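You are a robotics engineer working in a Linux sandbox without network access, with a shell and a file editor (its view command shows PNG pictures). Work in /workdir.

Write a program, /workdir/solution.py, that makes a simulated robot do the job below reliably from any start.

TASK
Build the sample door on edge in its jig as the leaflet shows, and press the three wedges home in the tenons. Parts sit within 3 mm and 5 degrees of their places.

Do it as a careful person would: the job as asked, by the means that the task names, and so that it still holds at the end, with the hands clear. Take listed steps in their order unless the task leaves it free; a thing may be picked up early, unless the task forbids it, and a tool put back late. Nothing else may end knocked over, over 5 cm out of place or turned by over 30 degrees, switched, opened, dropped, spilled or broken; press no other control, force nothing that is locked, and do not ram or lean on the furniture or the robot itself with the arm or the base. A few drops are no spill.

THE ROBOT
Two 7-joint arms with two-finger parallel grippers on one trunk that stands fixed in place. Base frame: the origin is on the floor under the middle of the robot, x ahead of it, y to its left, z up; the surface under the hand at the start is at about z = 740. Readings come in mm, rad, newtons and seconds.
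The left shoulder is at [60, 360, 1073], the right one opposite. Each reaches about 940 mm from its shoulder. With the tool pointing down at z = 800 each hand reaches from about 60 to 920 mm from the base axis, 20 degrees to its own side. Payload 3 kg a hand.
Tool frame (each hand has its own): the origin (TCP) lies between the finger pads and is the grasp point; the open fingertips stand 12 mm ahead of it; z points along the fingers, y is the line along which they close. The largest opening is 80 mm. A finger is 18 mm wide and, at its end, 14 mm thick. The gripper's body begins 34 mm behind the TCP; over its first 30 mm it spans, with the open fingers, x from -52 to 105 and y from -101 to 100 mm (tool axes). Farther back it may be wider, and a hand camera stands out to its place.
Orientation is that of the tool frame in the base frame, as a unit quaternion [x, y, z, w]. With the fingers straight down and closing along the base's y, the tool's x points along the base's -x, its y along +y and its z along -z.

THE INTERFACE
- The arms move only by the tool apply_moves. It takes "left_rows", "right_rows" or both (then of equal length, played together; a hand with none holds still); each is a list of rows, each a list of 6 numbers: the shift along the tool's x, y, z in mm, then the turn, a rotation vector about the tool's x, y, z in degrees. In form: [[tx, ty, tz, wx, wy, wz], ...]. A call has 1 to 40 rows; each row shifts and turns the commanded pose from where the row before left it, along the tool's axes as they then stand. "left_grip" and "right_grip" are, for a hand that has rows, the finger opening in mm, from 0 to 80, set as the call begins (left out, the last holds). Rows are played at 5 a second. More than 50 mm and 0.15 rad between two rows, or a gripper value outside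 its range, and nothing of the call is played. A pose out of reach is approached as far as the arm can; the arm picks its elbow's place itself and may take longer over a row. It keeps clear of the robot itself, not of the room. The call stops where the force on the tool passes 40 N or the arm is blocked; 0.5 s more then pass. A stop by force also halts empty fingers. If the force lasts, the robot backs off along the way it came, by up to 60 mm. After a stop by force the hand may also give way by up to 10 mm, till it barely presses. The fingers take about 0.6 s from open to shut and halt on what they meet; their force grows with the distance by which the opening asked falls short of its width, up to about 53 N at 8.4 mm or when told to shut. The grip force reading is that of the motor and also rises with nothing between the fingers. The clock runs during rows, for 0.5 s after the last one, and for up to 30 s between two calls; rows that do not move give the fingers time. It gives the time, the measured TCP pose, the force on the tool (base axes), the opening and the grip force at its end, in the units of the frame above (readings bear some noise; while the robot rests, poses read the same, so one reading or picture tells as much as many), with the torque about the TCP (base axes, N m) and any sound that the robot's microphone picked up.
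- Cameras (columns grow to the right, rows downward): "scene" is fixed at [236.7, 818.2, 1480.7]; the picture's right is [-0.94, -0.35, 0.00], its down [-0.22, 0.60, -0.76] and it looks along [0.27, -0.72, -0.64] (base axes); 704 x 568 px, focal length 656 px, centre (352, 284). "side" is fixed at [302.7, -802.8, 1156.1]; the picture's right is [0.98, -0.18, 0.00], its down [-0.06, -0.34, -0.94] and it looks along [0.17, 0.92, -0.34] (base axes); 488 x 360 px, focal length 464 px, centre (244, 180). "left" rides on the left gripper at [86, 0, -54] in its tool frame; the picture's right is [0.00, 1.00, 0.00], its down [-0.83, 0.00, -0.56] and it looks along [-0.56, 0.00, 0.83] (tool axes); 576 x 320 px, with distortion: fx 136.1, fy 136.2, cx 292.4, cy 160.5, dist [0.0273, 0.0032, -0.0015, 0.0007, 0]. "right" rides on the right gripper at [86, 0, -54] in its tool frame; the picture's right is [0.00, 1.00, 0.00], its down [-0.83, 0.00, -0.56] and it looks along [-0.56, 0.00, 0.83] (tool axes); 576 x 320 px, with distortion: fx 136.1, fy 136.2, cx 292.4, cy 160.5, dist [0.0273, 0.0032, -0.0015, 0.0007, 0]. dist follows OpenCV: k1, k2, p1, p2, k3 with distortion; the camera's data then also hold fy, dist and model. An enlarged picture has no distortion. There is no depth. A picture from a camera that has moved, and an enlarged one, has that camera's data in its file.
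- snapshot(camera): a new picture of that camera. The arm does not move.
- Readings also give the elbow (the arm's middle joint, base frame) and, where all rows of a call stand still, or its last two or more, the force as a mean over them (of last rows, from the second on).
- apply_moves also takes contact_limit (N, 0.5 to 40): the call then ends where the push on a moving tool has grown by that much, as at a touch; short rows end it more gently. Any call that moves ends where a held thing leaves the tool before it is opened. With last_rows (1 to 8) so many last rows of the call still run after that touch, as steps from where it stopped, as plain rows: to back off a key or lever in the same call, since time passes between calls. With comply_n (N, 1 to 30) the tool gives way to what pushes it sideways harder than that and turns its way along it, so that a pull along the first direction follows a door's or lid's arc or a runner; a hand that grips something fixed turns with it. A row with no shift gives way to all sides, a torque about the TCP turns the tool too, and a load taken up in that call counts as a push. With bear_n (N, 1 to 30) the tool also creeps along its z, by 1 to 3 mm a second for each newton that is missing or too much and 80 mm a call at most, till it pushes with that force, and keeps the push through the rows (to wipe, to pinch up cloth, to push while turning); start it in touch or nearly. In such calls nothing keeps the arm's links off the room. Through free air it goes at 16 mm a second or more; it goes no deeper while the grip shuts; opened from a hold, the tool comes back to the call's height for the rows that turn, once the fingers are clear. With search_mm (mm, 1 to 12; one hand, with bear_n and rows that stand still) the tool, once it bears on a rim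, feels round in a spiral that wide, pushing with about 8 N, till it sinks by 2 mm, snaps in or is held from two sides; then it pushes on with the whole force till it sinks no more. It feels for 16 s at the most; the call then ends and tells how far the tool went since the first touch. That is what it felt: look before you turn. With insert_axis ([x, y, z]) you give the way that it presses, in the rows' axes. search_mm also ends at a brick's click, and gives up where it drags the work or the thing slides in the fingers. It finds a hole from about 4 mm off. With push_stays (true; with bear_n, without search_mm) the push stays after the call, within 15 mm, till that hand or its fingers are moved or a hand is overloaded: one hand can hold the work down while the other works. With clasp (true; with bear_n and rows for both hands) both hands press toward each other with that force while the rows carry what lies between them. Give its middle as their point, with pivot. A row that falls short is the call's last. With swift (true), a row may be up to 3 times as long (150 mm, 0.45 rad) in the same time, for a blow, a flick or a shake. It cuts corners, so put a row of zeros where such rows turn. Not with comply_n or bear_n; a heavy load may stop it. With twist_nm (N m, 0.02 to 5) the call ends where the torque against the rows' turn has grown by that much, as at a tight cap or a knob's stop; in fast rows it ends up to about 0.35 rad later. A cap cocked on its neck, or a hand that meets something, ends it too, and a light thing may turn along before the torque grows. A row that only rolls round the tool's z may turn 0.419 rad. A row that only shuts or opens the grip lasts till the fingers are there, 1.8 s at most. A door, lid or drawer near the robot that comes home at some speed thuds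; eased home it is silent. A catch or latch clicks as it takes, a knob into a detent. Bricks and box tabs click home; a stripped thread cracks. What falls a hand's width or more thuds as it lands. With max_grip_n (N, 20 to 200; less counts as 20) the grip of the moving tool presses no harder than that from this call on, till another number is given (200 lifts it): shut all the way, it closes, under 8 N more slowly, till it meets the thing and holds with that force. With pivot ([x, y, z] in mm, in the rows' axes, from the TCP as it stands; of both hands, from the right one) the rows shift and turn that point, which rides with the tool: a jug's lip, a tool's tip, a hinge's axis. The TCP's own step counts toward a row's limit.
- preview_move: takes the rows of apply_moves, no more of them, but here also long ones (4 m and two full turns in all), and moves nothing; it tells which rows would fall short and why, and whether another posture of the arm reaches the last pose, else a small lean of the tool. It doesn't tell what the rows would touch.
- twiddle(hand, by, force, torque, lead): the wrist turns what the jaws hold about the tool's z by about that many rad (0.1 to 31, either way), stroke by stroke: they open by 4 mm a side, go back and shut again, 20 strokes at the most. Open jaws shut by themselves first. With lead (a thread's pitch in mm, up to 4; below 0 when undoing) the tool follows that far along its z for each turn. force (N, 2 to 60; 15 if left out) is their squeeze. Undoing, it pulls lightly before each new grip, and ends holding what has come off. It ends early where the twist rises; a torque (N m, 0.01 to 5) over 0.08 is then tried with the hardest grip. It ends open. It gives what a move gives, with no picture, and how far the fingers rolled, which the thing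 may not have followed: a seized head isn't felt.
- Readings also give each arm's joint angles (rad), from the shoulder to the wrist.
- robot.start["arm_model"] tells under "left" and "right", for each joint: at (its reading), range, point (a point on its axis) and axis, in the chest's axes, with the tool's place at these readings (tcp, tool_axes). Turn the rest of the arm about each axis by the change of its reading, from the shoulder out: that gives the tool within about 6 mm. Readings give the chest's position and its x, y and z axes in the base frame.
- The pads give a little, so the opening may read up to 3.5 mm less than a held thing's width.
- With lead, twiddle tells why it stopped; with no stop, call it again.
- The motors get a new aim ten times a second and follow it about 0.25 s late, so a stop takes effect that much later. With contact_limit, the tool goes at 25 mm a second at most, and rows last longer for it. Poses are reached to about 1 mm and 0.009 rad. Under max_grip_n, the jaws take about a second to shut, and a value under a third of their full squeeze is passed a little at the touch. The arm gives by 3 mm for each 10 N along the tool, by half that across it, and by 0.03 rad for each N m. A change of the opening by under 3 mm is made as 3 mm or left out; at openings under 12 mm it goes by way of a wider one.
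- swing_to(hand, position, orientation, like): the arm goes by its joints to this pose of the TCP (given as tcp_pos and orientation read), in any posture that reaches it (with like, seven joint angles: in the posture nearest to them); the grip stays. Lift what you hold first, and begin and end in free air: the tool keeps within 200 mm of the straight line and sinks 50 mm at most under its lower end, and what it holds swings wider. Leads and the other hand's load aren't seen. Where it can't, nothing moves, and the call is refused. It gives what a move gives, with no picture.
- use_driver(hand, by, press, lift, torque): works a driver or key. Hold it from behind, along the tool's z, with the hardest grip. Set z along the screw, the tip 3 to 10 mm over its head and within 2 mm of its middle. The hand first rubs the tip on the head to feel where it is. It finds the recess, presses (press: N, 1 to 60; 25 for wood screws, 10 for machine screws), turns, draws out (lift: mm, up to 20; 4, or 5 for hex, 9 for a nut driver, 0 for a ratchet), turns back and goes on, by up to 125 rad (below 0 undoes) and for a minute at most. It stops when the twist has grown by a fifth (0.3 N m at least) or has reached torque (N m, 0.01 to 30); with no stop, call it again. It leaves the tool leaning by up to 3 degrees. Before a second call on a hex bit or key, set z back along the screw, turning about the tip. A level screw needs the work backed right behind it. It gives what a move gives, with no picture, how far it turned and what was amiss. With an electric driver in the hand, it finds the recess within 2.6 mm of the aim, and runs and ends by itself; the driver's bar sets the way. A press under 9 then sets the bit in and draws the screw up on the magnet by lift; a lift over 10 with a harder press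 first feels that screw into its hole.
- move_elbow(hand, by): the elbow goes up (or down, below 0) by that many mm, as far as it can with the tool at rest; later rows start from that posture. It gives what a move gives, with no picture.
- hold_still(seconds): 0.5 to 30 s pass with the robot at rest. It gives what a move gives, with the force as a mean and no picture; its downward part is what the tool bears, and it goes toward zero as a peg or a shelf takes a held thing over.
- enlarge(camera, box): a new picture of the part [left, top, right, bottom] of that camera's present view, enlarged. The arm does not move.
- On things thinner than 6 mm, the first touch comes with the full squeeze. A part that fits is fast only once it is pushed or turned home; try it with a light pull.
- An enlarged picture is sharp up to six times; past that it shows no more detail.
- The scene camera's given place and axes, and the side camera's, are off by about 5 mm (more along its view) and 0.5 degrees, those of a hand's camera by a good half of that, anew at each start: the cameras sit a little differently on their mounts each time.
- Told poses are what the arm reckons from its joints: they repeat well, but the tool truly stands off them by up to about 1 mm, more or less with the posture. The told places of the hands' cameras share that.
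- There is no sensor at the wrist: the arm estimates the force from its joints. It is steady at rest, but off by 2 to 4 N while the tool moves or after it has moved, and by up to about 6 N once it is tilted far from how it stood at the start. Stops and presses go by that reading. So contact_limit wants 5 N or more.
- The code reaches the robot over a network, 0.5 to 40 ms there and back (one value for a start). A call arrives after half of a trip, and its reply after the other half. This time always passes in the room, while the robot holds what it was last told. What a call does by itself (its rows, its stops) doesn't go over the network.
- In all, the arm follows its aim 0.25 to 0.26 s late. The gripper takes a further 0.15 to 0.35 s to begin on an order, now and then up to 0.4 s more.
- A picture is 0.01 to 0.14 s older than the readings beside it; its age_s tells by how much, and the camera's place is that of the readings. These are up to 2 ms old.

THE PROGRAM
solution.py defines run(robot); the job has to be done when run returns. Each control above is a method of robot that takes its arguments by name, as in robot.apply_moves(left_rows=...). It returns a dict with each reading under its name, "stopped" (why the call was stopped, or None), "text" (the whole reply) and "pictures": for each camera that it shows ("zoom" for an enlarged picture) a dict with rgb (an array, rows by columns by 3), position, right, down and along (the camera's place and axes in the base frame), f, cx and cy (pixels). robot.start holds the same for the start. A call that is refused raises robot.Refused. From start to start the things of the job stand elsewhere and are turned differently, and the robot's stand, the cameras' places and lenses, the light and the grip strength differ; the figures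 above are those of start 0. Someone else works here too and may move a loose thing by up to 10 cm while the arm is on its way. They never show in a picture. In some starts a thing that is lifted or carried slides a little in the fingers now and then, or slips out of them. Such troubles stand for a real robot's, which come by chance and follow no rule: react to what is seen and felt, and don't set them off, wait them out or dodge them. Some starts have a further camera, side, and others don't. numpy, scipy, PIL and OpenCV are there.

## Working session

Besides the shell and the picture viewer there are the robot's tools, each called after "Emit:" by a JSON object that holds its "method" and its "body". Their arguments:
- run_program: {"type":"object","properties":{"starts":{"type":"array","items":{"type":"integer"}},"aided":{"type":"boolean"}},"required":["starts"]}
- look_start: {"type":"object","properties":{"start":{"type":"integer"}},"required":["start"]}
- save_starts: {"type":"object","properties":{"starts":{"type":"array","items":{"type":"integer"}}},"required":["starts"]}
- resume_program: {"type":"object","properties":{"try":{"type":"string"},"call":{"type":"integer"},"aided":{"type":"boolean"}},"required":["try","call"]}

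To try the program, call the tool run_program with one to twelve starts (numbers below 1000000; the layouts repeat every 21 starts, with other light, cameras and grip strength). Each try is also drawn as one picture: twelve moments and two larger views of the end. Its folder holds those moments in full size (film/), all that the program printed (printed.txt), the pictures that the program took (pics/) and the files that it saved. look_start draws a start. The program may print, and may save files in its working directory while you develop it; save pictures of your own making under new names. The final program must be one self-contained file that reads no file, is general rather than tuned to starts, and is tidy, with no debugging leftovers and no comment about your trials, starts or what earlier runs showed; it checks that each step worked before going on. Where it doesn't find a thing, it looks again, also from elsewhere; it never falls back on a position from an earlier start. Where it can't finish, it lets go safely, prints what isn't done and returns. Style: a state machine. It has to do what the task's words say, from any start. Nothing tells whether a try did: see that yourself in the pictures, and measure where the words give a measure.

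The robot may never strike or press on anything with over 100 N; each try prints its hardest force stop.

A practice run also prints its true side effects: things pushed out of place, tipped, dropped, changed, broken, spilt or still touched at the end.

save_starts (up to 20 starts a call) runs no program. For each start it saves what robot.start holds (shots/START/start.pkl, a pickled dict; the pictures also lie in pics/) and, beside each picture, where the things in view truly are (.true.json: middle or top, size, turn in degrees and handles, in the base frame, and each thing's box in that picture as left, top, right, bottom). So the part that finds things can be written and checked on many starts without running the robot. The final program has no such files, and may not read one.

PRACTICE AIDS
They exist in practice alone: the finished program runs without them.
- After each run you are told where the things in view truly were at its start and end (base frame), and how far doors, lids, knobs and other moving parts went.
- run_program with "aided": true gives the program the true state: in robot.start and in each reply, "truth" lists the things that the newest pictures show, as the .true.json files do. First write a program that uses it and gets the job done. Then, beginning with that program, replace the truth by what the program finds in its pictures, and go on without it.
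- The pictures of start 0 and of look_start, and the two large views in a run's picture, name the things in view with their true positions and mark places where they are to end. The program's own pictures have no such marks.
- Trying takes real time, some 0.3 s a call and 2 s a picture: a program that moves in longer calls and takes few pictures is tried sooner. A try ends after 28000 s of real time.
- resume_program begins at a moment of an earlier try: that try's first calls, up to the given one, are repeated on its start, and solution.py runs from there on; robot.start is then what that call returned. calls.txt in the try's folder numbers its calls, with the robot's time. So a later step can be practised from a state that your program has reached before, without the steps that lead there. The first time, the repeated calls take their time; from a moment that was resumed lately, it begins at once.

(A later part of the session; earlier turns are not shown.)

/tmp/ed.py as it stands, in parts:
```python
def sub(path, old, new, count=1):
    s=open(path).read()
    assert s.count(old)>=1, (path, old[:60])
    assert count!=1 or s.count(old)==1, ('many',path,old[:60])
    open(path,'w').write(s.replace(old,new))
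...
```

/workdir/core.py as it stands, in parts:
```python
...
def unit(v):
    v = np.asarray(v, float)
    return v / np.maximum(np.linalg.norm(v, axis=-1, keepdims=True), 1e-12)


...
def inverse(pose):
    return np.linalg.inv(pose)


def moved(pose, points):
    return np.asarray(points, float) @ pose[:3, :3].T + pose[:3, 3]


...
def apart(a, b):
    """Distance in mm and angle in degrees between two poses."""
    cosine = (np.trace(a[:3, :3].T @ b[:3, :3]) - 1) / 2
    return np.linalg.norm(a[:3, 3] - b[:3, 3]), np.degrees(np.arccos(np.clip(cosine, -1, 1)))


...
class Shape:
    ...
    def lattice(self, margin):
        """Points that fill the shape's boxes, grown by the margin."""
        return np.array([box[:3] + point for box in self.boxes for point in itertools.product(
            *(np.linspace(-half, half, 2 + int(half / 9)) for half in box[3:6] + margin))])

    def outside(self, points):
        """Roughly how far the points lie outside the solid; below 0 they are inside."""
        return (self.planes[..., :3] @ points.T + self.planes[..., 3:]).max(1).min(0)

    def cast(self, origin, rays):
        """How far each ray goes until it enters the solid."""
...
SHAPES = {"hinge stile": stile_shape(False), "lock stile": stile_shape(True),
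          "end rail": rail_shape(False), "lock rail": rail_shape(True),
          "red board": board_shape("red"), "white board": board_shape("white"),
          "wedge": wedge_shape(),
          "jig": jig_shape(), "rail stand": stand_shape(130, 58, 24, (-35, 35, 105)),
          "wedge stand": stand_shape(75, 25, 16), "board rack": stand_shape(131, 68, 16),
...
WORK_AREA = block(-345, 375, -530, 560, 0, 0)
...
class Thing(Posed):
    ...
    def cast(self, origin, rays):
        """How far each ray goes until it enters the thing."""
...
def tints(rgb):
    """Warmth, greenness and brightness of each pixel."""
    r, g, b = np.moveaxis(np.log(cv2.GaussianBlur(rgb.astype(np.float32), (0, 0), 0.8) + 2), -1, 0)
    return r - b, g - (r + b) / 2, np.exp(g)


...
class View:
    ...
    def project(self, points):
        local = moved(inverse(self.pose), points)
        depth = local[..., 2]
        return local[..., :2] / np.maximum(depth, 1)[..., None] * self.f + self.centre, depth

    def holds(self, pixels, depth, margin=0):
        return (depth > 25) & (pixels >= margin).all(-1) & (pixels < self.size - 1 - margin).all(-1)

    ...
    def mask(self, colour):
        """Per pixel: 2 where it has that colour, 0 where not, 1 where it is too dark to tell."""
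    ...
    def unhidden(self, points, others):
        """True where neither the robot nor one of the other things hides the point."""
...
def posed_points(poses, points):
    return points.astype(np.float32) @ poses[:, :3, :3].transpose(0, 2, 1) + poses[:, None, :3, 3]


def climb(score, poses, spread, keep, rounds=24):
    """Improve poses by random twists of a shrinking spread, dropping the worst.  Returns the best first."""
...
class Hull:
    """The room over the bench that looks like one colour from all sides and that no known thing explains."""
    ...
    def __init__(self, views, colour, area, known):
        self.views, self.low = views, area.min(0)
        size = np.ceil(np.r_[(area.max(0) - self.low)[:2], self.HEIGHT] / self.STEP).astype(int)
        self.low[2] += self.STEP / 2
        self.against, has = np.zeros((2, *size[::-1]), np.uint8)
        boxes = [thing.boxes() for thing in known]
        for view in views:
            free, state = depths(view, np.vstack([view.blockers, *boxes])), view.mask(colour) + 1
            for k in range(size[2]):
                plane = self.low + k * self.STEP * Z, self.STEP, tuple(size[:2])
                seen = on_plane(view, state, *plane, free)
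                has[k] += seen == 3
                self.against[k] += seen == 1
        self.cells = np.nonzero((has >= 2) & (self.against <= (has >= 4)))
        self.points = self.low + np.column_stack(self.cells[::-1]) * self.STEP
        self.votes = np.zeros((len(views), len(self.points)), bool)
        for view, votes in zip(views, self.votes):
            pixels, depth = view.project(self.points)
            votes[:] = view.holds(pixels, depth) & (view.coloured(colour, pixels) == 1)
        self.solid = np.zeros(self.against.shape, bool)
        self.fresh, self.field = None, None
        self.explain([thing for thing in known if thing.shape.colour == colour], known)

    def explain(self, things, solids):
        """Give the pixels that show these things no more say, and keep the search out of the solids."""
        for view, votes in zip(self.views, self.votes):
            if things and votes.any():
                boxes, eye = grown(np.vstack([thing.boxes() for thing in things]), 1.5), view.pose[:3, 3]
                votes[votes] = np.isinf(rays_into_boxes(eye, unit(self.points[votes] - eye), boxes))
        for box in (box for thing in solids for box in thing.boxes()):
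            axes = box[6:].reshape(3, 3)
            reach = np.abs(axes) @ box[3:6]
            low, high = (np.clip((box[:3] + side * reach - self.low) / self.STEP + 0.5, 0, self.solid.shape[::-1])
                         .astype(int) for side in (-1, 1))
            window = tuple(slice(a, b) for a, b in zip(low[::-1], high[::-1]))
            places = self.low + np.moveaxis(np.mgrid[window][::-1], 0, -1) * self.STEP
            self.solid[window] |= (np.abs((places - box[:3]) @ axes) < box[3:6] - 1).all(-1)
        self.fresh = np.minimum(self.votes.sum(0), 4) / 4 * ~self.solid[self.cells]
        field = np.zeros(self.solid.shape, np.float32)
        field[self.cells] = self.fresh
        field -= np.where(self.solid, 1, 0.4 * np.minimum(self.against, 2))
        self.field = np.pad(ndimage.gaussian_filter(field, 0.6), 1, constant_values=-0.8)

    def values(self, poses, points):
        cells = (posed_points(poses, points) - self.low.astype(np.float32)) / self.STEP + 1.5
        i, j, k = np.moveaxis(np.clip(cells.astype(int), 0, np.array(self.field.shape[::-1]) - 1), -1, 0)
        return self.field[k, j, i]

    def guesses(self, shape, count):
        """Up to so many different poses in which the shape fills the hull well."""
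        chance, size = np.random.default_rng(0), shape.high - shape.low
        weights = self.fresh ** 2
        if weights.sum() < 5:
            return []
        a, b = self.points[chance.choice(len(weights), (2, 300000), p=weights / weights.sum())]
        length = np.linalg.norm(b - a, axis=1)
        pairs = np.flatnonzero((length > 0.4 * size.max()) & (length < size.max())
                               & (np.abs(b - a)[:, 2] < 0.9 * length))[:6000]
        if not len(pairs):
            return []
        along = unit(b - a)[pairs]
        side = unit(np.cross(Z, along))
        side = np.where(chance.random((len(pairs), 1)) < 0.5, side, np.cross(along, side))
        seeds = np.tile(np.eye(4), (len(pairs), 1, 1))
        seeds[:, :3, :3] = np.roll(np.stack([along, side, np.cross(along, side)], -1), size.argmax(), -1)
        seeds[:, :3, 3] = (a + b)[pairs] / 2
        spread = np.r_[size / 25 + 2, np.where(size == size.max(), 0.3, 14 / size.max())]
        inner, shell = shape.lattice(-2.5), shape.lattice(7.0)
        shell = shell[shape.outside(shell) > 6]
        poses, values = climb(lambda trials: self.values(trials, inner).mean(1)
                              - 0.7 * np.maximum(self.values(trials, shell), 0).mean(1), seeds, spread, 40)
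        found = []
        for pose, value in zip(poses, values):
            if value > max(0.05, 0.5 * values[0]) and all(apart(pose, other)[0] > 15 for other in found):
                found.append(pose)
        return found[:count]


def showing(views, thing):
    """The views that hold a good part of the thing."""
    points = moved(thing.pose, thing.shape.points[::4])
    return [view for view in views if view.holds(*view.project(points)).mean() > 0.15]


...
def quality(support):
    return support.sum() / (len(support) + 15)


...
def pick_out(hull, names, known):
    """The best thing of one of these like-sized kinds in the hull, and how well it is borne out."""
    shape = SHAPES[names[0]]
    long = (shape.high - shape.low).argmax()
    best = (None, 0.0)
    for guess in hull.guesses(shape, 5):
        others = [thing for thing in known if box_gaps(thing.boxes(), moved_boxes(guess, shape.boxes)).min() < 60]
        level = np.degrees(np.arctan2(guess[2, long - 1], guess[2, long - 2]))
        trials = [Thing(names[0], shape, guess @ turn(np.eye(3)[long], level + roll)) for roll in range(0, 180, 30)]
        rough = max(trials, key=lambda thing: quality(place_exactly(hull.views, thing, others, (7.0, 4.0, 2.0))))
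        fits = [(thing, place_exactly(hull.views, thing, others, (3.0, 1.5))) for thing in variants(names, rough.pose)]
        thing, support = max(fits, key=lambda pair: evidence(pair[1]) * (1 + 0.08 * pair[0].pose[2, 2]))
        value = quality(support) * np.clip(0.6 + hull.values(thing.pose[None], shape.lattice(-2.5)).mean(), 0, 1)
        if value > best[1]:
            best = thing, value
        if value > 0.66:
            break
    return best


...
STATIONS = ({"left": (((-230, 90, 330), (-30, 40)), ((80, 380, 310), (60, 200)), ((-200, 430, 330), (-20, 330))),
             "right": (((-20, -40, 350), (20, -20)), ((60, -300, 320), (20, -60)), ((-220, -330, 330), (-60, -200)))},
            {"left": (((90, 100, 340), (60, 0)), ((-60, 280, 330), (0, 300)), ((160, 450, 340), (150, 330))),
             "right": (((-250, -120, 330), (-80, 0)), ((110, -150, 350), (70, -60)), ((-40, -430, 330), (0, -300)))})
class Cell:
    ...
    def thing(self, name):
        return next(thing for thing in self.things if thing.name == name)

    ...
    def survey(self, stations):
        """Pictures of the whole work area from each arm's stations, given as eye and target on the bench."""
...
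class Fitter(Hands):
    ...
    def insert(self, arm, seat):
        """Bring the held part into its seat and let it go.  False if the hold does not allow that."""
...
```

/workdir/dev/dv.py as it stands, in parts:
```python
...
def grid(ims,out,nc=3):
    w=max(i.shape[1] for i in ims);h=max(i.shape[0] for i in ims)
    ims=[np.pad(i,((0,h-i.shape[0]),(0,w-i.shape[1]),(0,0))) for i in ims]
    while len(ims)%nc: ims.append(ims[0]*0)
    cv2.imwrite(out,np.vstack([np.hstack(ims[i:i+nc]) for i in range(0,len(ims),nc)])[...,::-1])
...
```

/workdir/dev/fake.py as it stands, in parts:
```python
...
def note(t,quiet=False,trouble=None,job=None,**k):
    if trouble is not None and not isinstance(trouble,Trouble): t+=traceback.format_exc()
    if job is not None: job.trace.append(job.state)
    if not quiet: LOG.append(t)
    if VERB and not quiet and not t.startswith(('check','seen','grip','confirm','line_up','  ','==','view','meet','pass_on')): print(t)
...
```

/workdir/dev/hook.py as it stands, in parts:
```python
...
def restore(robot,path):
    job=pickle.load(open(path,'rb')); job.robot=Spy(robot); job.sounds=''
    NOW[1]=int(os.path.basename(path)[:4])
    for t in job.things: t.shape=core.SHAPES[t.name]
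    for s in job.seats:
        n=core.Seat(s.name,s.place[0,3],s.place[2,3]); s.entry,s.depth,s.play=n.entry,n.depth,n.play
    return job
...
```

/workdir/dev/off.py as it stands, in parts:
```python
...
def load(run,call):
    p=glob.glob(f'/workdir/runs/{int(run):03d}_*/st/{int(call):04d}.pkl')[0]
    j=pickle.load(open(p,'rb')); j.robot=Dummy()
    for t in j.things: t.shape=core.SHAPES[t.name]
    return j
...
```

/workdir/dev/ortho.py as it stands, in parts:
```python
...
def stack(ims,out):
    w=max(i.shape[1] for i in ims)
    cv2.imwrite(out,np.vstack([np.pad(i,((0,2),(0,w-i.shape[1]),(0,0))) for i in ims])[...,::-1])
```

```bash
cd /workdir && cat build.sh dev/mk.sh dev/hook.py dev/off.py dev/lg.sh dev/ed.py; ls runs | tail -12; ls runs/029_start24 runs/029_start24/st | head -80
```

```text
#!/bin/bash
# ./build.sh -> core.py (library for dev) ; ./build.sh final -> solution.py
cd /workdir
cat src/*.py > core.py
if [ "$1" = final ]; then grep -v '^\s*note(' core.py > solution.py; fi
#!/bin/bash
# dev/mk.sh 'stop expr' [run call] : writes a dev stub into solution.py
cd /workdir; ./build.sh
if [ -n "$2" ]; then P=$(ls -d /workdir/runs/$2_*)/st/$(printf %04d $3).pkl; J="restore(robot,'$P')"; else J="core.Job(Spy(robot))"; fi
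cat > solution.py <<F
import sys
sys.path.insert(0,'/workdir/dev')
from hook import *
def run(robot):
    STOP[0]=lambda j: $1
    j=$J
    $4
    go(j)
F
import sys,os,time,pickle,traceback,copy
sys.path.insert(0,'/workdir'); sys.dont_write_bytecode=True
import numpy as np,cv2
np.set_printoptions(precision=2,suppress=True,linewidth=200)
import core
LOG=open('log.txt','w'); T0=time.time(); NOW=[0,0]; PICS=[0]
os.makedirs('ov',exist_ok=True); os.makedirs('st',exist_ok=True)
STOP=[None]; SPY=[None]
class Halt(BaseException): pass
def draw(views,things):
    ims=[]
    for v in views:
        im=v.rgb.copy()
        for th in things:
            t=core.Track(v,th,things,1.0)
            if t.count:
                uv=v.project(core.moved(th.pose,t.points))[0]
                for p,q in zip(uv,t.support()):
                    x,y=np.rint(p).astype(int); im[max(y-1,0):y+1,max(x-1,0):x+1]=(0,255,255) if q>.4 else (255,0,255)
        ims.append(im)
    if not ims: return
    w=max(i.shape[1] for i in ims);h=max(i.shape[0] for i in ims)
    ims=[np.pad(i,((0,h-i.shape[0]),(0,w-i.shape[1]),(0,0))) for i in ims]
    if len(ims)>1 and len(ims)%2: ims.append(ims[0]*0)
    im=np.vstack([np.hstack(ims[i:i+2]) for i in range(0,len(ims),2)])
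    PICS[0]+=1; cv2.imwrite(f'ov/{PICS[0]:03d}.jpg',im[...,::-1],[1,90]); return f'ov/{PICS[0]:03d}'
QUIET=open('quiet.txt','w')
def note(text,views=None,things=(),job=None,quiet=False,trouble=None):
    if trouble is not None and not isinstance(trouble,core.Trouble): text+='\n'+traceback.format_exc()
    if quiet: return print(NOW[1],text,file=QUIET,flush=True)
    if views: text+=' #'+str(draw(views,things))
    print(f'[{NOW[1]} {NOW[0]:.0f}s r{time.time()-T0:.0f} c{time.process_time():.0f}]',text,file=LOG,flush=True)
    if text.startswith('view_door') and SPY[0].truth:
        print('      truth:','; '.join(f"{t['name']} {t['centre']} z {t['foot_top_z']} yaw {t['yaw']} tilt {t['tilt']}" for t in SPY[0].truth if abs(t['centre'][0]-things[0].pose[0,3])<15 and abs(t['centre'][1]-things[0].pose[1,3])<170).replace('.0',''),file=LOG,flush=True)
    if job is not None:
        r=job.robot; job.robot=None
        p=f'st/{NOW[1]:04d}.pkl'
        pickle.dump(job,open(p if not os.path.exists(p) else p[:-4]+job.state+'.pkl','wb')); job.robot=r
        if STOP[0] and STOP[0](job): raise Halt()
core.note=note
class Spy:
    def __init__(s,r): s.r=r; s.start=r.start; s.Refused=r.Refused; s.truth=r.start.get('truth'); SPY[0]=s
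    def __getattr__(s,k):
        def f(**kw):
            try: rep=getattr(s.r,k)(**kw)
            except s.Refused as e:
                note(f'   > REFUSED {k} {e}'); raise
            NOW[1]+=1
            if 'time_s' in rep: NOW[0]=rep['time_s']
            if rep.get('truth'): s.truth=rep['truth']
            extra=[l for l in rep['text'].split('\n') if not l.startswith(('time_s','left_','right_','chest')) and 'joints allow' not in l]
            if k not in('enlarge','preview_move') and (extra or rep['stopped']): note(f"   > {k} {' '.join(extra)[:200]} |{rep.get('heard')}")
            return rep
        return f
def restore(robot,path):
    job=pickle.load(open(path,'rb')); job.robot=Spy(robot); job.sounds=''
    NOW[1]=int(os.path.basename(path)[:4])
    for t in job.things: t.shape=core.SHAPES[t.name]
    for s in job.seats:
        n=core.Seat(s.name,s.place[0,3],s.place[2,3]); s.entry,s.depth,s.play=n.entry,n.depth,n.play
    return job
def go(job):
    try: job.run()
    except Halt: note('halt')
    except Exception: note(traceback.format_exc()); traceback.print_exc()
# offline access to pickled jobs
import sys,glob,pickle,time
sys.path.insert(0,'/workdir'); sys.dont_write_bytecode=True
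import numpy as np, core
from core import *
np.set_printoptions(precision=2,suppress=True,linewidth=200)
core.note=lambda t,**k: print(t)
class Dummy:
    class Refused(Exception): pass
def load(run,call):
    p=glob.glob(f'/workdir/runs/{int(run):03d}_*/st/{int(call):04d}.pkl')[0]
    j=pickle.load(open(p,'rb')); j.robot=Dummy()
    for t in j.things: t.shape=core.SHAPES[t.name]
    return j
import json,cv2
def pic(run,n):
    d=glob.glob(f'/workdir/runs/{int(run):03d}_*/pics/{int(n):03d}_*.json')[0]
    p=json.load(open(d)); p['rgb']=cv2.imread(d[:-4]+'png')[...,::-1].copy(); return p
def draw(views,things,out='/tmp/a.png',k=2):
    ims=[]
    for v in views:
        im=cv2.resize(v.rgb,None,fx=k,fy=k,interpolation=cv2.INTER_CUBIC)
        for th in things:
            t=Track(v,th,things,1.0)
            if t.count:
                for p,q in zip(v.project(moved(th.pose,t.points))[0],t.support()):
                    cv2.circle(im,tuple(np.rint((p+.5)*k-.5).astype(int).tolist()),1,(0,255,255) if q>.4 else (255,0,255),-1)
        ims.append(im)
    cv2.imwrite(out,np.vstack(ims)[...,::-1])
#!/bin/bash
# dev/lg.sh RUN START [from call] [to call] : short log
d=$(ls -d /workdir/runs/$(printf %03d $1)_start$2); 
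grep -v "N |None$\|\] check\|==\|truth\|view_door\|meet cost\|slot \|step \|deliver " $d/log.txt | sed 's/ [0-9]*s r[0-9]* c[0-9]*\]/]/; s/  */ /g; s/\[ /[/g; s/ \]/]/g; s/ after (0, 0, 0)//; s/; the commanded pose.*//; s/#ov\//#/; s/stops so far: [0-9]*, the hardest at [0-9]* N//' | awk -v a=${3:-0} -v b=${4:-99999} '{n=substr($1,2)+0; if(n>=a&&n<=b)print}' | cut -c1-220
def sub(path, old, new, count=1):
    s=open(path).read()
    assert s.count(old)>=1, (path, old[:60])
    assert count!=1 or s.count(old)==1, ('many',path,old[:60])
    open(path,'w').write(s.replace(old,new))
def span(path, start, end, new):
    """replace from start up to (not including) end"""
    s=open(path).read()
    assert s.count(start)==1,(path,start,s.count(start))
    a=s.index(start); b=s.index(end,a+len(start)) if end else len(s)
    open(path,'w').write(s[:a]+new+s[b:])
G,M,V,A,F,R,C,H,D,J=['/workdir/src/'+n+'.py' for n in '10_geometry 20_models 30_vision 40_arm 50_finding 55_grasps 60_cell 70_hands 80_door 90_job'.split()]
023_start0
023_start4
023_start5
024_start0
025_start0
026_start0
027_start0
028_start0
029_start22
029_start23
029_start24
029_start27
runs/029_start24:
calls.txt
film
film.png
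log.txt
ov
pics
printed.txt
quiet.txt
solution.py
st

runs/029_start24/st:
0000.pkl
0045.pkl
0045fetch.pkl
0045make_room.pkl
0057.pkl
0062.pkl
0062make_room.pkl
0062slide.pkl
0070.pkl
0070fetch.pkl
0084.pkl
0084fit_in.pkl
0102.pkl
0107.pkl
0107fetch.pkl
0117.pkl
0136.pkl
0136fit_in.pkl
0145.pkl
0150.pkl
0150fetch.pkl
0159.pkl
0180.pkl
0180fit_in.pkl
0190.pkl
0194.pkl
0194fetch.pkl
0199.pkl
0199search.pkl
0233.pkl
0233fetch.pkl
0246.pkl
0271.pkl
0271fit_in.pkl
0280.pkl
0285.pkl
0285fetch.pkl
0294.pkl
0294fit_in.pkl
0303.pkl
0308.pkl
0308fetch.pkl
0318.pkl
0318fit_in.pkl
0327.pkl
0332.pkl
0332fetch.pkl
0342.pkl
0342fit_in.pkl
0351.pkl
0356.pkl
0356fetch.pkl
0365.pkl
0365fit_in.pkl
0375.pkl
0380.pkl
0380fetch.pkl
0389.pkl
0389fit_in.pkl
0398.pkl
0403.pkl
0403fetch.pkl
0413.pkl
0413fit_in.pkl
0423.pkl
0428.pkl
0428fetch.pkl
```

```bash
cd /workdir && grep -n "" runs/029_start24/log.txt | sed -n '/wedge/,$p' | grep -v "check \|slot " | tail -130 | cut -c1-190
```

```text
484:[645 999s r1203 c181] == deliver
485:[645 999s r1203 c181] == put_aside
486:[650 1016s r1218 c181]    > apply_moves stopped in row 4 (right hand): the force on the tool changed by as much as was asked; the commanded pose now lies on the row's line, as far along 
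487:[652 1019s r1220 c181] == search
488:[688 1053s r1254 c185] leaflet 0.86 moved [7.5 1.3]
493:[688 1053s r1255 c185] seen red board 66.0 q 1.00 colour 0.68 196 off [-0.  0.  0.  0. -0.  0.]
494:[688 1053s r1255 c185] seen red board -66.0 q 1.00 colour 0.67 186 off [ 0. -0.  0.  0. -0.  0.]
511:[688 1053s r1257 c187] found wedge 0.55 [ 544.34 -523.38  825.43] [0.09 0.92 0.38]
512:[688 1053s r1257 c187] missing []
513:[688 1053s r1257 c187] == choose
514:[688 1053s r1257 c187] step wedge hindering []
515:[688 1053s r1257 c188] == fetch
516:[688 1053s r1257 c188] fetch wedge at [ 544.34 -523.38  825.43] right cost 1.8 grasp [ 0.    1.81 17.76] z [-0.27 -0.75 -0.61] width 13.9 opening 39.9
517:[691 1062s r1263 c188] confirm wedge q -0.00 moved [0.1 0. ] #ov/102
518:[691 1062s r1263 c188] TROUBLE the wedge is not where it was
519:[691 1062s r1263 c188] == recover
520:[691 1062s r1263 c188] == search
521:[728 1094s r1299 c191] leaflet 0.86 moved [7.9 1.7]
526:[728 1094s r1299 c192] seen red board 66.0 q 1.00 colour 0.67 193 off [-0.  0.  0.  0. -0.  0.]
527:[728 1094s r1299 c192] seen red board -66.0 q 1.00 colour 0.63 147 off [ 0. -0.  0.  0. -0.  0.]
544:[728 1094s r1301 c194] found wedge 0.36 [ 716.95 -601.03  777.15] [ 0.54 -0.83 -0.11]
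545:[728 1094s r1301 c194] missing []
546:[728 1094s r1301 c194] == choose
547:[728 1094s r1301 c194] step wedge hindering []
548:[728 1094s r1302 c194] == fetch
549:[728 1094s r1302 c194] fetch wedge at [ 716.95 -601.03  777.15] right cost 1.0 grasp [ 0. -7. 11.] z [-0.05 -0.55 -0.83] width 13.9 opening 39.9
550:[731 1103s r1308 c194] confirm wedge q 0.19 moved [1.4 0.6] #ov/103
551:[731 1103s r1308 c194] TROUBLE the wedge is not where it was
552:[731 1103s r1308 c194] == recover
553:[731 1103s r1308 c194] == search
554:[770 1137s r1343 c197] leaflet 0.86 moved [7.5 1.6]
559:[770 1137s r1343 c198] seen red board 66.0 q 1.00 colour 0.69 219 off [-0.  0.  0.  0. -0.  0.]
560:[770 1137s r1343 c198] seen red board -66.0 q 1.00 colour 0.64 149 off [ 0. -0.  0.  0. -0.  0.]
577:[770 1137s r1345 c200] found wedge 0.44 [ 722.26 -604.54  778.47] [ 0.36 -0.93 -0.06]
578:[770 1137s r1345 c200] missing []
579:[770 1137s r1345 c200] == choose
580:[770 1137s r1345 c200] step wedge hindering []
581:[770 1137s r1346 c200] == make_room
582:[770 1137s r1346 c200] TROUBLE the wedge cannot be grasped
583:[770 1137s r1346 c200] == recover
584:[770 1137s r1346 c200] == search
585:[804 1171s r1379 c204] leaflet 0.84 moved [10.1  3.2]
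590:[804 1171s r1379 c204] seen red board 66.0 q 1.00 colour 0.61 212 off [-0.  0.  0.  0. -0.  0.]
591:[804 1171s r1379 c204] seen red board -66.0 q 1.00 colour 0.68 190 off [ 0. -0.  0.  0. -0.  0.]
608:[804 1171s r1381 c206] found wedge 0.49 [ 571.08 -601.34  777.21] [-0.83 -0.56 -0.02]
609:[804 1171s r1382 c206] missing []
610:[804 1171s r1382 c206] == choose
611:[804 1171s r1382 c206] step wedge hindering []
612:[804 1171s r1382 c206] == fetch
613:[804 1171s r1382 c206] fetch wedge at [ 571.08 -601.34  777.21] right cost 1.1 grasp [-7.  0.  8.] z [ 0.08 -0.56 -0.83] width 8.6 opening 34.6
614:[808 1180s r1388 c206] confirm wedge q 0.16 moved [1.  0.2] #ov/104
615:[808 1180s r1388 c206] TROUBLE the wedge is not where it was
616:[808 1180s r1388 c206] == recover
617:[808 1180s r1388 c206] == search
618:[843 1210s r1420 c210] leaflet 0.86 moved [7.2 1.2]
623:[843 1210s r1421 c210] seen red board 66.0 q 1.00 colour 0.67 206 off [-0.  0.  0.  0. -0.  0.]
624:[843 1210s r1421 c210] seen red board -66.0 q 1.00 colour 0.64 140 off [ 0. -0.  0.  0. -0.  0.]
641:[843 1210s r1423 c212] found wedge 0.46 [ 712.84 -601.92  779.69] [-0.31  0.95  0.04]
642:[843 1210s r1423 c212] missing []
643:[843 1210s r1423 c212] == choose
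644:[843 1210s r1423 c212] step wedge hindering []
645:[843 1210s r1423 c213] == fetch
646:[843 1210s r1423 c213] fetch wedge at [ 712.84 -601.92  779.69] right cost 2.9 grasp [-2.94  9.04 11.  ] z [-0.04  0.   -1.  ] width 19.3 opening 45.3
647:[846 1219s r1429 c213] confirm wedge q -0.01 moved [3.5 0.3] #ov/105
648:[846 1219s r1429 c213] TROUBLE the wedge is not where it was
649:[846 1219s r1429 c213] == recover
650:[846 1219s r1429 c213] == search
651:[881 1250s r1463 c216] leaflet 0.86 moved [7.1 0.3]
656:[881 1250s r1463 c216] seen red board 66.0 q 1.00 colour 0.65 193 off [-0.  0.  0.  0. -0.  0.]
657:[881 1250s r1463 c216] seen red board -66.0 q 1.00 colour 0.68 184 off [ 0. -0.  0.  0. -0.  0.]
674:[881 1250s r1465 c218] found wedge 0.40 [ 720.21 -601.83  776.32] [-0.8   0.56 -0.22]
675:[881 1250s r1465 c219] missing []
676:[881 1250s r1465 c219] == choose
677:[881 1250s r1465 c219] step wedge hindering []
678:[881 1250s r1465 c219] == fetch
679:[881 1250s r1465 c219] fetch wedge at [ 720.21 -601.83  776.32] right cost 0.9 grasp [-6.76  0.   -1.81] z [ 0.01 -0.56 -0.83] width 8.6 opening 34.6
680:[884 1259s r1471 c219] confirm wedge q 0.24 moved [1.2 0.2] #ov/106
681:[884 1259s r1471 c219] TROUBLE the wedge is not where it was
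682:[884 1259s r1471 c219] == recover
683:[884 1259s r1471 c219] == search
684:[922 1293s r1508 c222] leaflet 0.86 moved [6.8 1.1]
689:[922 1293s r1509 c223] seen red board 66.0 q 1.00 colour 0.67 203 off [-0.  0.  0.  0. -0.  0.]
690:[922 1293s r1509 c223] seen red board -66.0 q 1.00 colour 0.70 175 off [ 0. -0.  0.  0. -0.  0.]
707:[922 1293s r1511 c225] found wedge 0.45 [ 714.64 -599.26  780.56] [ 0.29 -0.96 -0.04]
708:[922 1293s r1511 c225] missing []
709:[922 1293s r1511 c225] == choose
710:[922 1293s r1511 c225] step wedge hindering []
711:[922 1293s r1511 c225] == fetch
712:[922 1293s r1511 c225] fetch wedge at [ 714.64 -599.26  780.56] right cost 2.9 grasp [ 2.94 -9.04 11.  ] z [ 0.04 -0.02 -1.  ] width 19.3 opening 45.3
713:[926 1302s r1518 c225] confirm wedge q -0.00 moved [0.8 0. ] #ov/107
714:[926 1302s r1518 c225] TROUBLE the wedge is not where it was
715:[926 1302s r1518 c225] == recover
716:[926 1302s r1518 c225] == search
717:[961 1333s r1554 c228] leaflet 0.85 moved [5.9 1. ]
722:[961 1333s r1554 c229] seen red board 66.0 q 1.00 colour 0.67 193 off [-0.  0.  0.  0. -0.  0.]
723:[961 1333s r1554 c229] seen red board -66.0 q 1.00 colour 0.63 147 off [ 0. -0.  0.  0. -0.  0.]
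740:[961 1333s r1556 c230] found wedge 0.26 [ 689.56 -594.38  788.32] [-0.58 -0.23 -0.78]
741:[961 1333s r1556 c230] missing ['wedge']
746:[997 1370s r1592 c232] seen red board 66.0 q 1.00 colour 0.49 400 off [-0.  0.  0.  0. -0.  0.]
747:[997 1370s r1592 c232] seen red board -66.0 q 1.00 colour 0.56 293 off [ 0. -0.  0.  0. -0.  0.]
748:[997 1370s r1592 c232] seen white board 66.0 q 1.00 colour 0.57 322 off [ 0.  0.  0.  0. -0.  0.]
749:[997 1370s r1592 c232] seen white board -66.0 q 1.00 colour 0.65 266 off [ 0.  0.  0.  0. -0.  0.]
750:[997 1370s r1592 c232] seen red board 66.0 q 1.00 colour 0.66 164 off [-0.  0. -0.  0. -0.  0.]
764:[997 1370s r1595 c236] found wedge 0.31 [ 671.98 -603.81  773.36] [ 0.87 -0.47  0.17]
765:[997 1370s r1595 c236] missing ['wedge']
766:[997 1370s r1595 c236] == choose
767:[997 1370s r1595 c236] TROUBLE no wedge is found
768:[997 1370s r1595 c236] == recover
769:[997 1370s r1595 c236] == search
770:[1033 1407s r1630 c239] leaflet 0.86 moved [7.  0.9]
775:[1033 1407s r1630 c239] seen red board 66.0 q 1.00 colour 0.66 194 off [-0.  0.  0.  0. -0.  0.]
776:[1033 1407s r1630 c239] seen red board -66.0 q 1.00 colour 0.69 185 off [ 0. -0.  0.  0. -0.  0.]
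793:[1033 1407s r1632 c242] found wedge 0.40 [ 673.54 -606.15  769.26] [ 0.4   0.92 -0.05]
794:[1033 1407s r1632 c242] missing []
795:[1033 1407s r1632 c242] == choose
796:[1033 1407s r1632 c242] step wedge hindering []
797:[1033 1407s r1632 c242] == make_room
798:[1033 1407s r1633 c242] TROUBLE the wedge cannot be grasped
799:[1033 1407s r1633 c242] == recover
800:[1033 1407s r1633 c242] == search
801:[1052 1435s r1655 c243]    > move_elbow left hand out of reach, approached as far as the arm can: row 1 |None
802:[1068 1447s r1670 c246] leaflet 0.86 moved [7.1 0.2]
807:[1068 1447s r1670 c246] seen red board 66.0 q 1.00 colour 0.68 213 off [-0.  0.  0.  0. -0.  0.]
808:[1068 1447s r1670 c246] seen red board -66.0 q 1.00 colour 0.59 155 off [ 0. -0.  0.  0. -0.  0.]
825:[1068 1447s r1673 c248] found wedge 0.42 [ 673.27 -605.93  769.46] [ 0.39  0.92 -0.04]
826:[1068 1447s r1673 c248] missing []
827:[1068 1447s r1673 c248] == choose
828:[1068 1447s r1673 c248] step wedge hindering []
829:[1068 1447s r1673 c248] == make_room
830:[1068 1447s r1673 c249] TROUBLE the wedge cannot be grasped
```

```bash
cd /workdir && ls runs/029_start24/st | grep 065; sed -n '650,656p' runs/029_start24/calls.txt | cut -c1-150
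./build.sh; cat > solution.py <<'F'
import sys
sys.path.insert(0,'/workdir/dev')
from hook import *
def run(robot):
    j=restore(robot,'/workdir/runs/029_start24/st/0652.pkl')
    a=j.survey(core.STATIONS[0]); b=j.survey(core.STATIONS[1])
    j.robot=None
    pickle.dump((j,a,b),open('/workdir/data/lw24.pkl','wb'))
F
```

```text
0652.pkl
650 1016.3 s apply_moves
651 1017.5 s apply_moves
652 1019.2 s apply_moves
653 1025.2 s apply_moves
654 1025.9 s apply_moves
655 1030.8 s apply_moves
656 1030.8 s enlarge
```

Emit:
{"method": "resume_program", "body": {"try": "029_start24", "call": 652}}

```text
start 24: the program ran to its end; ended at 1085 s after 70 calls; force stops 0; side effects: none; picture: runs/030_start24/film.png
truly, at the start (base frame, mm): hinge stile middle [633.0, -26.0, 758.0], turned 98.0 degrees; lock stile middle [497.0, -48.0, 758.0], turned -100.0 degrees; end rail middle [804.0, 41.0, 758.0], turned -163.0 degrees; lock rail middle [784.0, 378.0, 751.0], turned 16.0 degrees; end rail middle [843.0, 193.0, 751.0], turned -40.0 degrees; red door board middle [551.0, -380.0, 767.0], turned -90.0 degrees; red door board middle [683.0, -380.0, 767.0], turned -90.0 degrees; white door board middle [639.0, -380.0, 767.0], turned -90.0 degrees; white door board middle [771.0, -380.0, 767.0], turned -90.0 degrees; red door board middle [595.0, -380.0, 767.0], turned -90.0 degrees; red door board middle [727.0, -380.0, 767.0], turned -90.0 degrees; tenon wedge middle [618.0, 325.0, 763.0], turned -90.0 degrees; tenon wedge middle [666.0, 325.0, 763.0], turned -90.0 degrees; tenon wedge middle [714.0, 325.0, 763.0], turned -90.0 degrees; leaflet middle [940.0, -80.0, 873.0], turned -90.0 degrees; mitred side middle [671.0, -633.0, 751.0],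 turned 0.0 degrees
truly, at the end (base frame, mm): hinge stile middle [706.0, -80.0, 766.0], turned 90.0 degrees; lock stile middle [707.0, -80.0, 922.0], turned -90.0 degrees; end rail middle [706.0, 52.0, 853.0], turned -90.0 degrees; lock rail middle [707.0, -80.0, 854.0], turned 90.0 degrees; end rail middle [706.0, -212.0, 853.0], turned 90.0 degrees; red door board middle [706.0, -14.0, 887.0], turned -90.0 degrees; red door board middle [706.0, -146.0, 800.0], turned -90.0 degrees; white door board middle [706.0, -14.0, 843.0], turned -90.0 degrees; white door board middle [706.0, -146.0, 843.0], turned 90.0 degrees; red door board middle [706.0, -147.0, 887.0], turned -90.0 degrees; red door board middle [706.0, -14.0, 800.0], turned -90.0 degrees; tenon wedge middle [707.0, -80.0, 943.0], turned -90.0 degrees; tenon wedge middle [491.0, -141.0, 744.0], turned -45.0 degrees; tenon wedge middle [706.0, 52.0, 943.0], turned -90.0 degrees; mitred side middle [671.0, -633.0, 751.0], turned 0.0 degrees; mitred side middle [671.0, -697.0, 751.0], turned -180.0 degrees
```

```bash
cd /workdir && ls -la data/lw24.pkl && cat > /tmp/t.py <<'F'
import sys; sys.path.insert(0,'/workdir/dev')
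from off import *
j,a,b=pickle.load(open('data/lw24.pkl','rb'))
p=np.array([491.,-141,744])
ims=[]
for v in a+b:
    px,d=v.project(p[None])
    if v.holds(px,d,5)[0]:
        x,y=px[0].astype(int)
        im=cv2.getRectSubPix(v.rgb,(80,80),(float(x),float(y)))
        m=cv2.getRectSubPix(v.mask('brown')*127,(80,80),(float(x),float(y)))
        w,g,l=tints(v.rgb)
        print(v.camera.name, round(d[0]/v.f,2), v.rgb[y,x], round(w[y,x]-v.camera.cast[0],2), round(g[y,x]-v.camera.cast[1],2), v.unhidden(p[None]+[0,0,5],[t for t in j.things if not t.loose]), np.round(v.camera.cast,2))
        ims.append(cv2.resize(np.vstack([im,np.dstack([m]*3)]),None,fx=2,fy=2,interpolation=cv2.INTER_NEAREST))
cv2.imwrite('/tmp/a.png',np.hstack(ims)[...,::-1])
F
OMP_NUM_THREADS=1 python3 /tmp/t.py
```

```text
-rw-r--r-- 1 agent agent 26874970 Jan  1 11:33 data/lw24.pkl
left 0.85 [70 51 43] 0.47 -0.05 [ True] [-0.02 -0.01]
left 1.4 [29 21 16] 0.49 -0.01 [ True] [-0.02 -0.01]
left 0.79 [20 12  8] 0.65 -0.0 [ True] [-0.02 -0.01]
left 0.78 [34 24 18] 0.55 -0.02 [ True] [-0.02 -0.01]
right 1.03 [64 50 44] 0.36 -0.05 [ True] [0. 0.]
right 1.25 [61 47 39] 0.43 -0.04 [ True] [0. 0.]
right 0.8 [53 37 28] 0.58 -0.04 [ True] [0. 0.]
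left 1.52 [51 39 34] 0.42 -0.04 [ True] [-0.02 -0.01]
left 1.52 [53 42 35] 0.43 -0.03 [ True] [-0.02 -0.01]
left 1.24 [ 91  94 101] -0.08 -0.01 [False] [-0.02 -0.01]
right 0.7 [67 46 36] 0.57 -0.06 [ True] [0. 0.]
right 1.07 [52 40 35] 0.38 -0.06 [ True] [0. 0.]
right 1.02 [58 42 34] 0.5 -0.05 [ True] [0. 0.]
```

View /tmp/a.png

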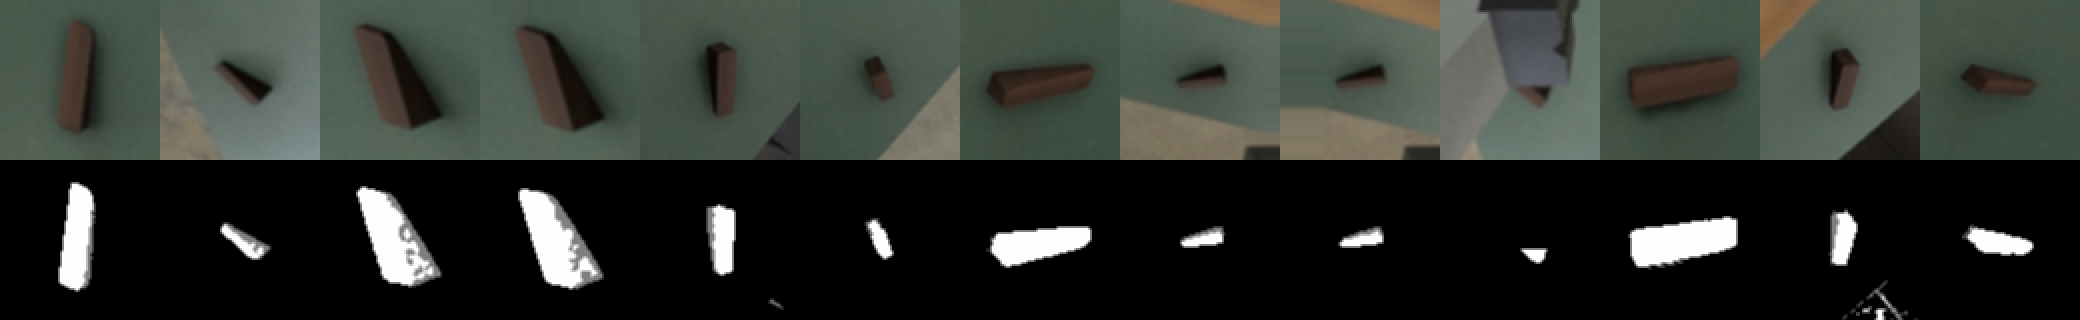

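```bash
cd /workdir && cat > /tmp/t.py <<'F'
import sys; sys.path.insert(0,'/workdir/dev')
from off import *
j,a,b=pickle.load(open('data/lw24.pkl','rb'))
for t in j.things: t.shape=SHAPES[t.name]
known=[t for t in j.things if not t.loose]
for col in ('brown','red','white','wood'):
  h=Hull(a,col,moved(j.bench,WORK_AREA),known)
  vol=np.zeros(h.solid.shape); vol[h.cells]=h.fresh
  lab,n=ndimage.label(vol>0,np.ones((3,3,3)))
  l=lab[h.cells]
  print(col,len(h.points),n)
  rows=[]
  for k in range(1,n+1):
    m=l==k
    if m.sum()>=8:
        loc=moved(inverse(j.bench),h.points[m])
        rows.append((h.fresh[m].sum(),m.sum(),loc.min(0).round(),loc.max(0).round(),h.fresh[m].mean(),h.votes[:,m].sum(0).mean()))
  for r in sorted(rows,key=lambda r:-r[0])[:12]: print('  ',*[np.round(x,2) for x in r])
print(moved(inverse(j.bench),[491.,-141,744]))
F
OMP_NUM_THREADS=1 python3 /tmp/t.py
```

```text
brown 15746 270
   6974.5 12922 [-178. -530.   11.] [  49. -380.  134.] 0.54 2.16
   603.75 1194 [ 148. -219.  103.] [ 204. -132.  180.] 0.51 2.02
   183.25 259 [ 8. 40. 57.] [ 19. 121. 117.] 0.71 2.89
   142.25 143 [-34.  30.  82.] [ -9. 110. 110.] 0.99 4.41
   82.5 83 [-227.  -75.    1.] [-202.  -51.   15.] 0.99 5.99
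   75.5 110 [-13.  23. 134.] [-10. 107. 159.] 0.69 2.75
   45.25 87 [-41.  79. 148.] [-13. 110. 180.] 0.52 2.08
   38.5 39 [-20.  51.  47.] [ -9. 100.  64.] 0.99 5.15
   32.75 40 [-13. -86. 134.] [-10. -30. 152.] 0.82 3.6
   29.25 53 [158.  29. 145.] [176.  61. 176.] 0.55 2.21
   26.75 49 [183. -76. 106.] [197. -44. 131.] 0.55 2.18
   23.25 43 [ 123. -201.  120.] [ 137. -138.  141.] 0.54 2.16
red 1565 22
   7.5 16 [ 85.  37. 145.] [ 99.  47. 166.] 0.47 1.88
white 209483 294
   55206.5 82884 [ 15. 330.   1.] [372. 558. 180.] 0.67 2.67
   18667.0 37935 [  64. -531.   19.] [ 372. -272.  180.] 0.49 1.97
   18398.5 22531 [-346. -530.    1.] [-248. -135.  179.] 0.82 3.65
   5505.5 11100 [-125.  453.    1.] [ 36. 558. 180.] 0.5 1.98
   1286.75 2581 [ 246. -268.    1.] [ 372. -202.  113.] 0.5 1.99
   1228.5 4662 [  99. -257.   29.] [ 305. -159.  180.] 0.26 1.05
   1181.75 1193 [-174. -366.   18.] [ -76. -289.   61.] 0.99 4.42
   916.75 1990 [106. 204. 145.] [229. 306. 180.] 0.46 1.84
   879.75 880 [-290. -138.    1.] [-251.  -30.  117.] 1.0 4.75
   674.0 1356 [257. 302.  96.] [372. 351. 180.] 0.5 1.99
   306.75 1227 [120.  40. 110.] [197. 197. 180.] 0.25 1.0
   153.25 317 [-129. -530.  106.] [ -94. -443.  137.] 0.48 1.93
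wood 10063 186
   1978.25 3534 [-181. -530.    8.] [  50. -376.  113.] 0.56 2.24
   258.0 290 [ 151. -184.   47.] [162. -30.  68.] 0.89 3.83
   111.0 228 [-128.  453.    8.] [-41. 502. 180.] 0.49 1.95
   109.5 221 [ 116. -215.  110.] [ 141. -128.  169.] 0.5 1.98
   101.25 186 [ -35. -530.   36.] [  46. -478.  103.] 0.54 2.18
   91.25 157 [ -66. -530.   50.] [   0. -495.   82.] 0.58 2.32
   90.5 313 [  -3. -219.  141.] [  29. -149.  169.] 0.29 1.16
   78.5 81 [148.  72.  57.] [173. 135.  85.] 0.97 4.04
   71.0 142 [ -91. -485.  103.] [ -17. -460.  131.] 0.5 2.0
   31.25 61 [130.  68. 124.] [137. 103. 141.] 0.51 2.05
   25.5 52 [ 81.  33. 141.] [113.  58. 166.] 0.49 1.96
   25.0 51 [-258. -495.   39.] [-258. -446.   60.] 0.49 1.96
[-214.57  -61.24    4.89]
```

View /workdir/runs/029_start24/ov/102.jpg

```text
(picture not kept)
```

```bash
cd /workdir && cp -r src src_ctx8 && cat > /tmp/e.py <<'F'
import sys; sys.path.insert(0,'/workdir/dev')
from ed import *
sub(F,'''        self.fresh, self.field = None, None
''','''        self.fresh, self.field, self.heights = None, None, None
''')
span(F,'''        self.field = np.pad(ndimage''','''def showing(''','''        self.field = np.pad(ndimage.gaussian_filter(field, 0.6), 1, constant_values=-0.8)
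        levels = np.arange(len(field), dtype=np.uint8)[:, None, None]
        self.heights = np.pad(levels - np.maximum.accumulate(levels * self.solid), 1, mode="edge")

    def at(self, grid, points):
        cells = (points - self.low.astype(np.float32)) / self.STEP + 1.5
        i, j, k = np.moveaxis(np.clip(cells.astype(int), 0, np.array(grid.shape[::-1]) - 1), -1, 0)
        return grid[k, j, i]

    def afloat(self, shape, points):
        """From 0 to 1 for sets of points: how clearly nothing bears them.  Wood may lie on wood not yet found."""
        height = self.at(self.heights, points).min(-1) * self.STEP
        return np.clip((height - (70 if shape.colour == "wood" else 7)) / 20, 0, 1)

    def filling(self, shape, poses, inner):
        points = posed_points(poses, inner)
        return self.at(self.field, points).mean(1) - self.afloat(shape, points)

    def pairs(self, shape):
        """Pairs of cells that may lie toward the two ends of the shape; each blob of the hull gets its share."""
        chance, length = np.random.default_rng(0), (shape.high - shape.low).max()
        weights, volume = self.fresh ** 2, np.zeros(self.solid.shape, bool)
        volume[self.cells] = weights > 0
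        blobs = ndimage.label(ndimage.maximum_filter(volume, 1 + int(length / 40)), np.ones((3, 3, 3)))[0][self.cells]
        borne = weights * (1 - self.afloat(shape, self.points[:, None]))
        sizes, pairs = np.bincount(blobs, borne, minlength=1), [np.zeros((0, 2, 3))]
        for blob in np.argsort(-sizes)[:min(15, (sizes > 2).sum())]:
            a, b = (chance.choice(self.points[blobs == blob], 100000, p=each[blobs == blob] / each[blobs == blob].sum())
                    for each in (borne, weights))
            span = np.linalg.norm(b - a, axis=1)
            good = (span > 0.4 * length) & (span < length) & (np.abs(b - a)[:, 2] < 0.9 * span)
            pairs.append(np.stack([a, b], 1)[good][:int(min(4 * sizes[blob] + 150, 6000, 30 * length))])
        return np.concatenate(pairs).transpose(1, 0, 2)

    def guesses(self, shape, count):
        """Up to so many different poses in which the shape fills the hull well."""
        chance, size = np.random.default_rng(0), shape.high - shape.low
        a, b = self.pairs(shape)
        if not len(a):
            return []
        along = unit(b - a)
        side = unit(np.cross(Z, along))
        side = np.where(chance.random((len(a), 1)) < 0.5, side, np.cross(along, side))
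        seeds = np.tile(np.eye(4), (len(a), 1, 1))
        seeds[:, :3, :3] = np.roll(np.stack([along, side, np.cross(along, side)], -1), size.argmax(), -1)
        seeds[:, :3, 3] = (a + b) / 2
        spread = np.r_[size / 25 + 2, np.where(size == size.max(), 0.3, 14 / size.max())]
        inner, shell = shape.lattice(-2.5), shape.lattice(7.0)
        shell = shell[shape.outside(shell) > 6]

        def score(trials):
            spill = np.maximum(self.at(self.field, posed_points(trials, shell)), 0).mean(1)
            return self.filling(shape, trials, inner) - 0.7 * spill

        poses, values = climb(score, seeds, spread, 40)
        found = []
        for pose, value in zip(poses, values):
            if value > max(0.05, 0.5 * values[0]) and all(apart(pose, other)[0] > 15 for other in found):
                found.append(pose)
        return found[:count]


''')
sub(F,'''        value = quality(support) * np.clip(0.6 + hull.values(thing.pose[None], shape.lattice(-2.5)).mean(), 0, 1)
''','''        value = quality(support) * np.clip(0.6 + hull.filling(shape, thing.pose[None], shape.lattice(-2.5))[0], 0, 1)
        note(f"  guess {guess[:3, 3]} -> {thing.pose[:3, 3]} q {quality(support):.2f} value {value:.2f}", quiet=True)
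''')
F
python3 /tmp/e.py && ./build.sh && cat dev/t7.py && cat > /tmp/t.py <<'F'
import sys; sys.path.insert(0,'/workdir/dev')
from off import *
j,a,b=pickle.load(open('data/lw24.pkl','rb'))
for t in j.things: t.shape=SHAPES[t.name]
known=[t for t in j.things if not t.loose]
for vs in (a,b,a+b):
  for name in ('wedge','red board','white board'):
    t0=time.time()
    h=Hull(vs,SHAPES[name].colour,moved(j.bench,WORK_AREA),known)
    th,v=pick_out(h,[name],known)
    print('=>',name,round(v,2),th and th.pose[:3,3],th and th.pose[2,:3],round(time.time()-t0,1))
F
OMP_NUM_THREADS=1 python3 /tmp/t.py
```

```text
exec(open('dev/dv.py').read())
sys.path.insert(0,'.'); from core import *
for n in map(int,sys.argv[1:]):
    c,first,views=data(n); t0=time.time(); V=first+views
    for t in c.things: t.shape=SHAPES[t.name]
    lf=c.thing('leaflet'); lf.pose=find_leaflet(first,c.bench)[0]
    pri={t:(t.pose.copy(),np.array([6,6,2,.002,.002,.02])) for t in c.things}
    pri.update({a.camera:(np.eye(4),MOUNT_ERROR) for a in c.arms}); pri.update(station_priors(V))
    fit(V,c.things,pri,c.things,(9,4,1.5))
    c.bench=c.thing('jig').pose@inverse(FIXTURES['jig'])
    h=Hull(V,'wood',moved(c.bench,WORK_AREA),c.things); print(n,end=':')
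    T=truth(n); found=[]
    for names in [('hinge stile','lock stile')]*2+[('lock rail','end rail')]*3:
        th,v=pick_out(h,names,c.things)
        if th is None: print('  none'); continue
        c.things.append(th); found.append(th); h.explain([th],[th])
        tt=min(T,key=lambda t:np.linalg.norm(t['centre']-th.pose[:3,3]))
        print('  ',th.name,round(v,2),'err',np.linalg.norm(tt['centre']-th.pose[:3,3]).round(1),'' if tt['name']==th.name else '!!'+tt['name'],end=';')
    print(round(time.time()-t0,1));pickle.dump(dict(cell=c,first=first,views=views),open(f'data/d{n}.pkl','wb'))
  guess [ 664.28 -607.49  760.35] -> [ 662.8  -608.93  762.85] q 0.30 value 0.17
  guess [ 681.49 -608.09  762.61] -> [ 682.62 -610.91  759.35] q 0.28 value 0.07
  guess [ 726.66 -607.76  760.29] -> [ 728.48 -616.15  751.1 ] q 0.27 value 0.01
  guess [ 711.55 -607.27  761.67] -> [ 713.16 -609.21  761.23] q 0.34 value 0.12
=> wedge 0.17 [ 662.8  -608.93  762.85] [-0.39 -0.81  0.44] 2.3
=> red board 0.0 None None 1.3
  guess [939.38 447.52 745.55] -> [938.39 443.14 747.4 ] q 0.06 value 0.06
  guess [953.06 454.74 742.57] -> [961.29 458.33 737.54] q 0.05 value 0.03
  guess [946.38 474.72 759.14] -> [947.81 473.55 760.17] q 0.02 value 0.02
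=> white board 0.06 [938.39 443.14 747.4 ] [ 0.07 -0.39 -0.92] 3.0
  guess [ 499.33 -147.63  743.01] -> [ 496.82 -146.7   744.95] q 0.31 value 0.17
  guess [ 486.34 -137.36  743.52] -> [ 490.65 -140.6   743.69] q 0.56 value 0.31
=> wedge 0.31 [ 490.65 -140.6   743.69] [0.99 0.02 0.15] 1.9
=> red board 0.0 None None 1.2
  guess [ 415.56 -456.46  773.17] -> [ 416.08 -456.93  776.35] q 0.06 value 0.05
  guess [1026.41 -546.18  772.15] -> [1016.97 -546.65  773.75] q 0.09 value 0.09
  guess [1071.78 -383.48  760.17] -> [1053.75 -384.06  764.31] q 0.12 value 0.12
=> white board 0.12 [1053.75 -384.06  764.31] [ 0.01 -0.24 -0.97] 2.5
  guess [ 660.62 -608.04  763.63] -> [ 660.67 -605.12  766.88] q 0.26 value 0.20
  guess [ 591.73 -606.9   763.48] -> [ 593.05 -599.61  769.29] q 0.31 value 0.24
  guess [ 637.99 -607.76  764.1 ] -> [ 636.16 -609.84  766.03] q 0.30 value 0.19
  guess [ 613.09 -606.16  765.26] -> [ 614.47 -609.33  765.93] q 0.30 value 0.18
=> wedge 0.24 [ 593.05 -599.61  769.29] [ 0.57  0.47 -0.67] 2.9
=> red board 0.0 None None 2.2
  guess [969.93 454.17 743.48] -> [970.55 457.44 737.65] q 0.04 value 0.03
  guess [986.04 456.08 742.08] -> [987.99 457.81 737.11] q 0.06 value 0.04
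  guess [1019.91  455.36  743.69] -> [1022.99  457.51  741.59] q 0.04 value 0.03
  guess [1072.03 -552.47  764.07] -> [1058.19 -547.37  776.57] q 0.06 value 0.03
  guess [1001.27  455.79  743.31] -> [1000.33  457.72  735.06] q 0.07 value 0.04
=> white board 0.04 [1000.33  457.72  735.06] [ 0.01 -0.37  0.93] 4.8
```

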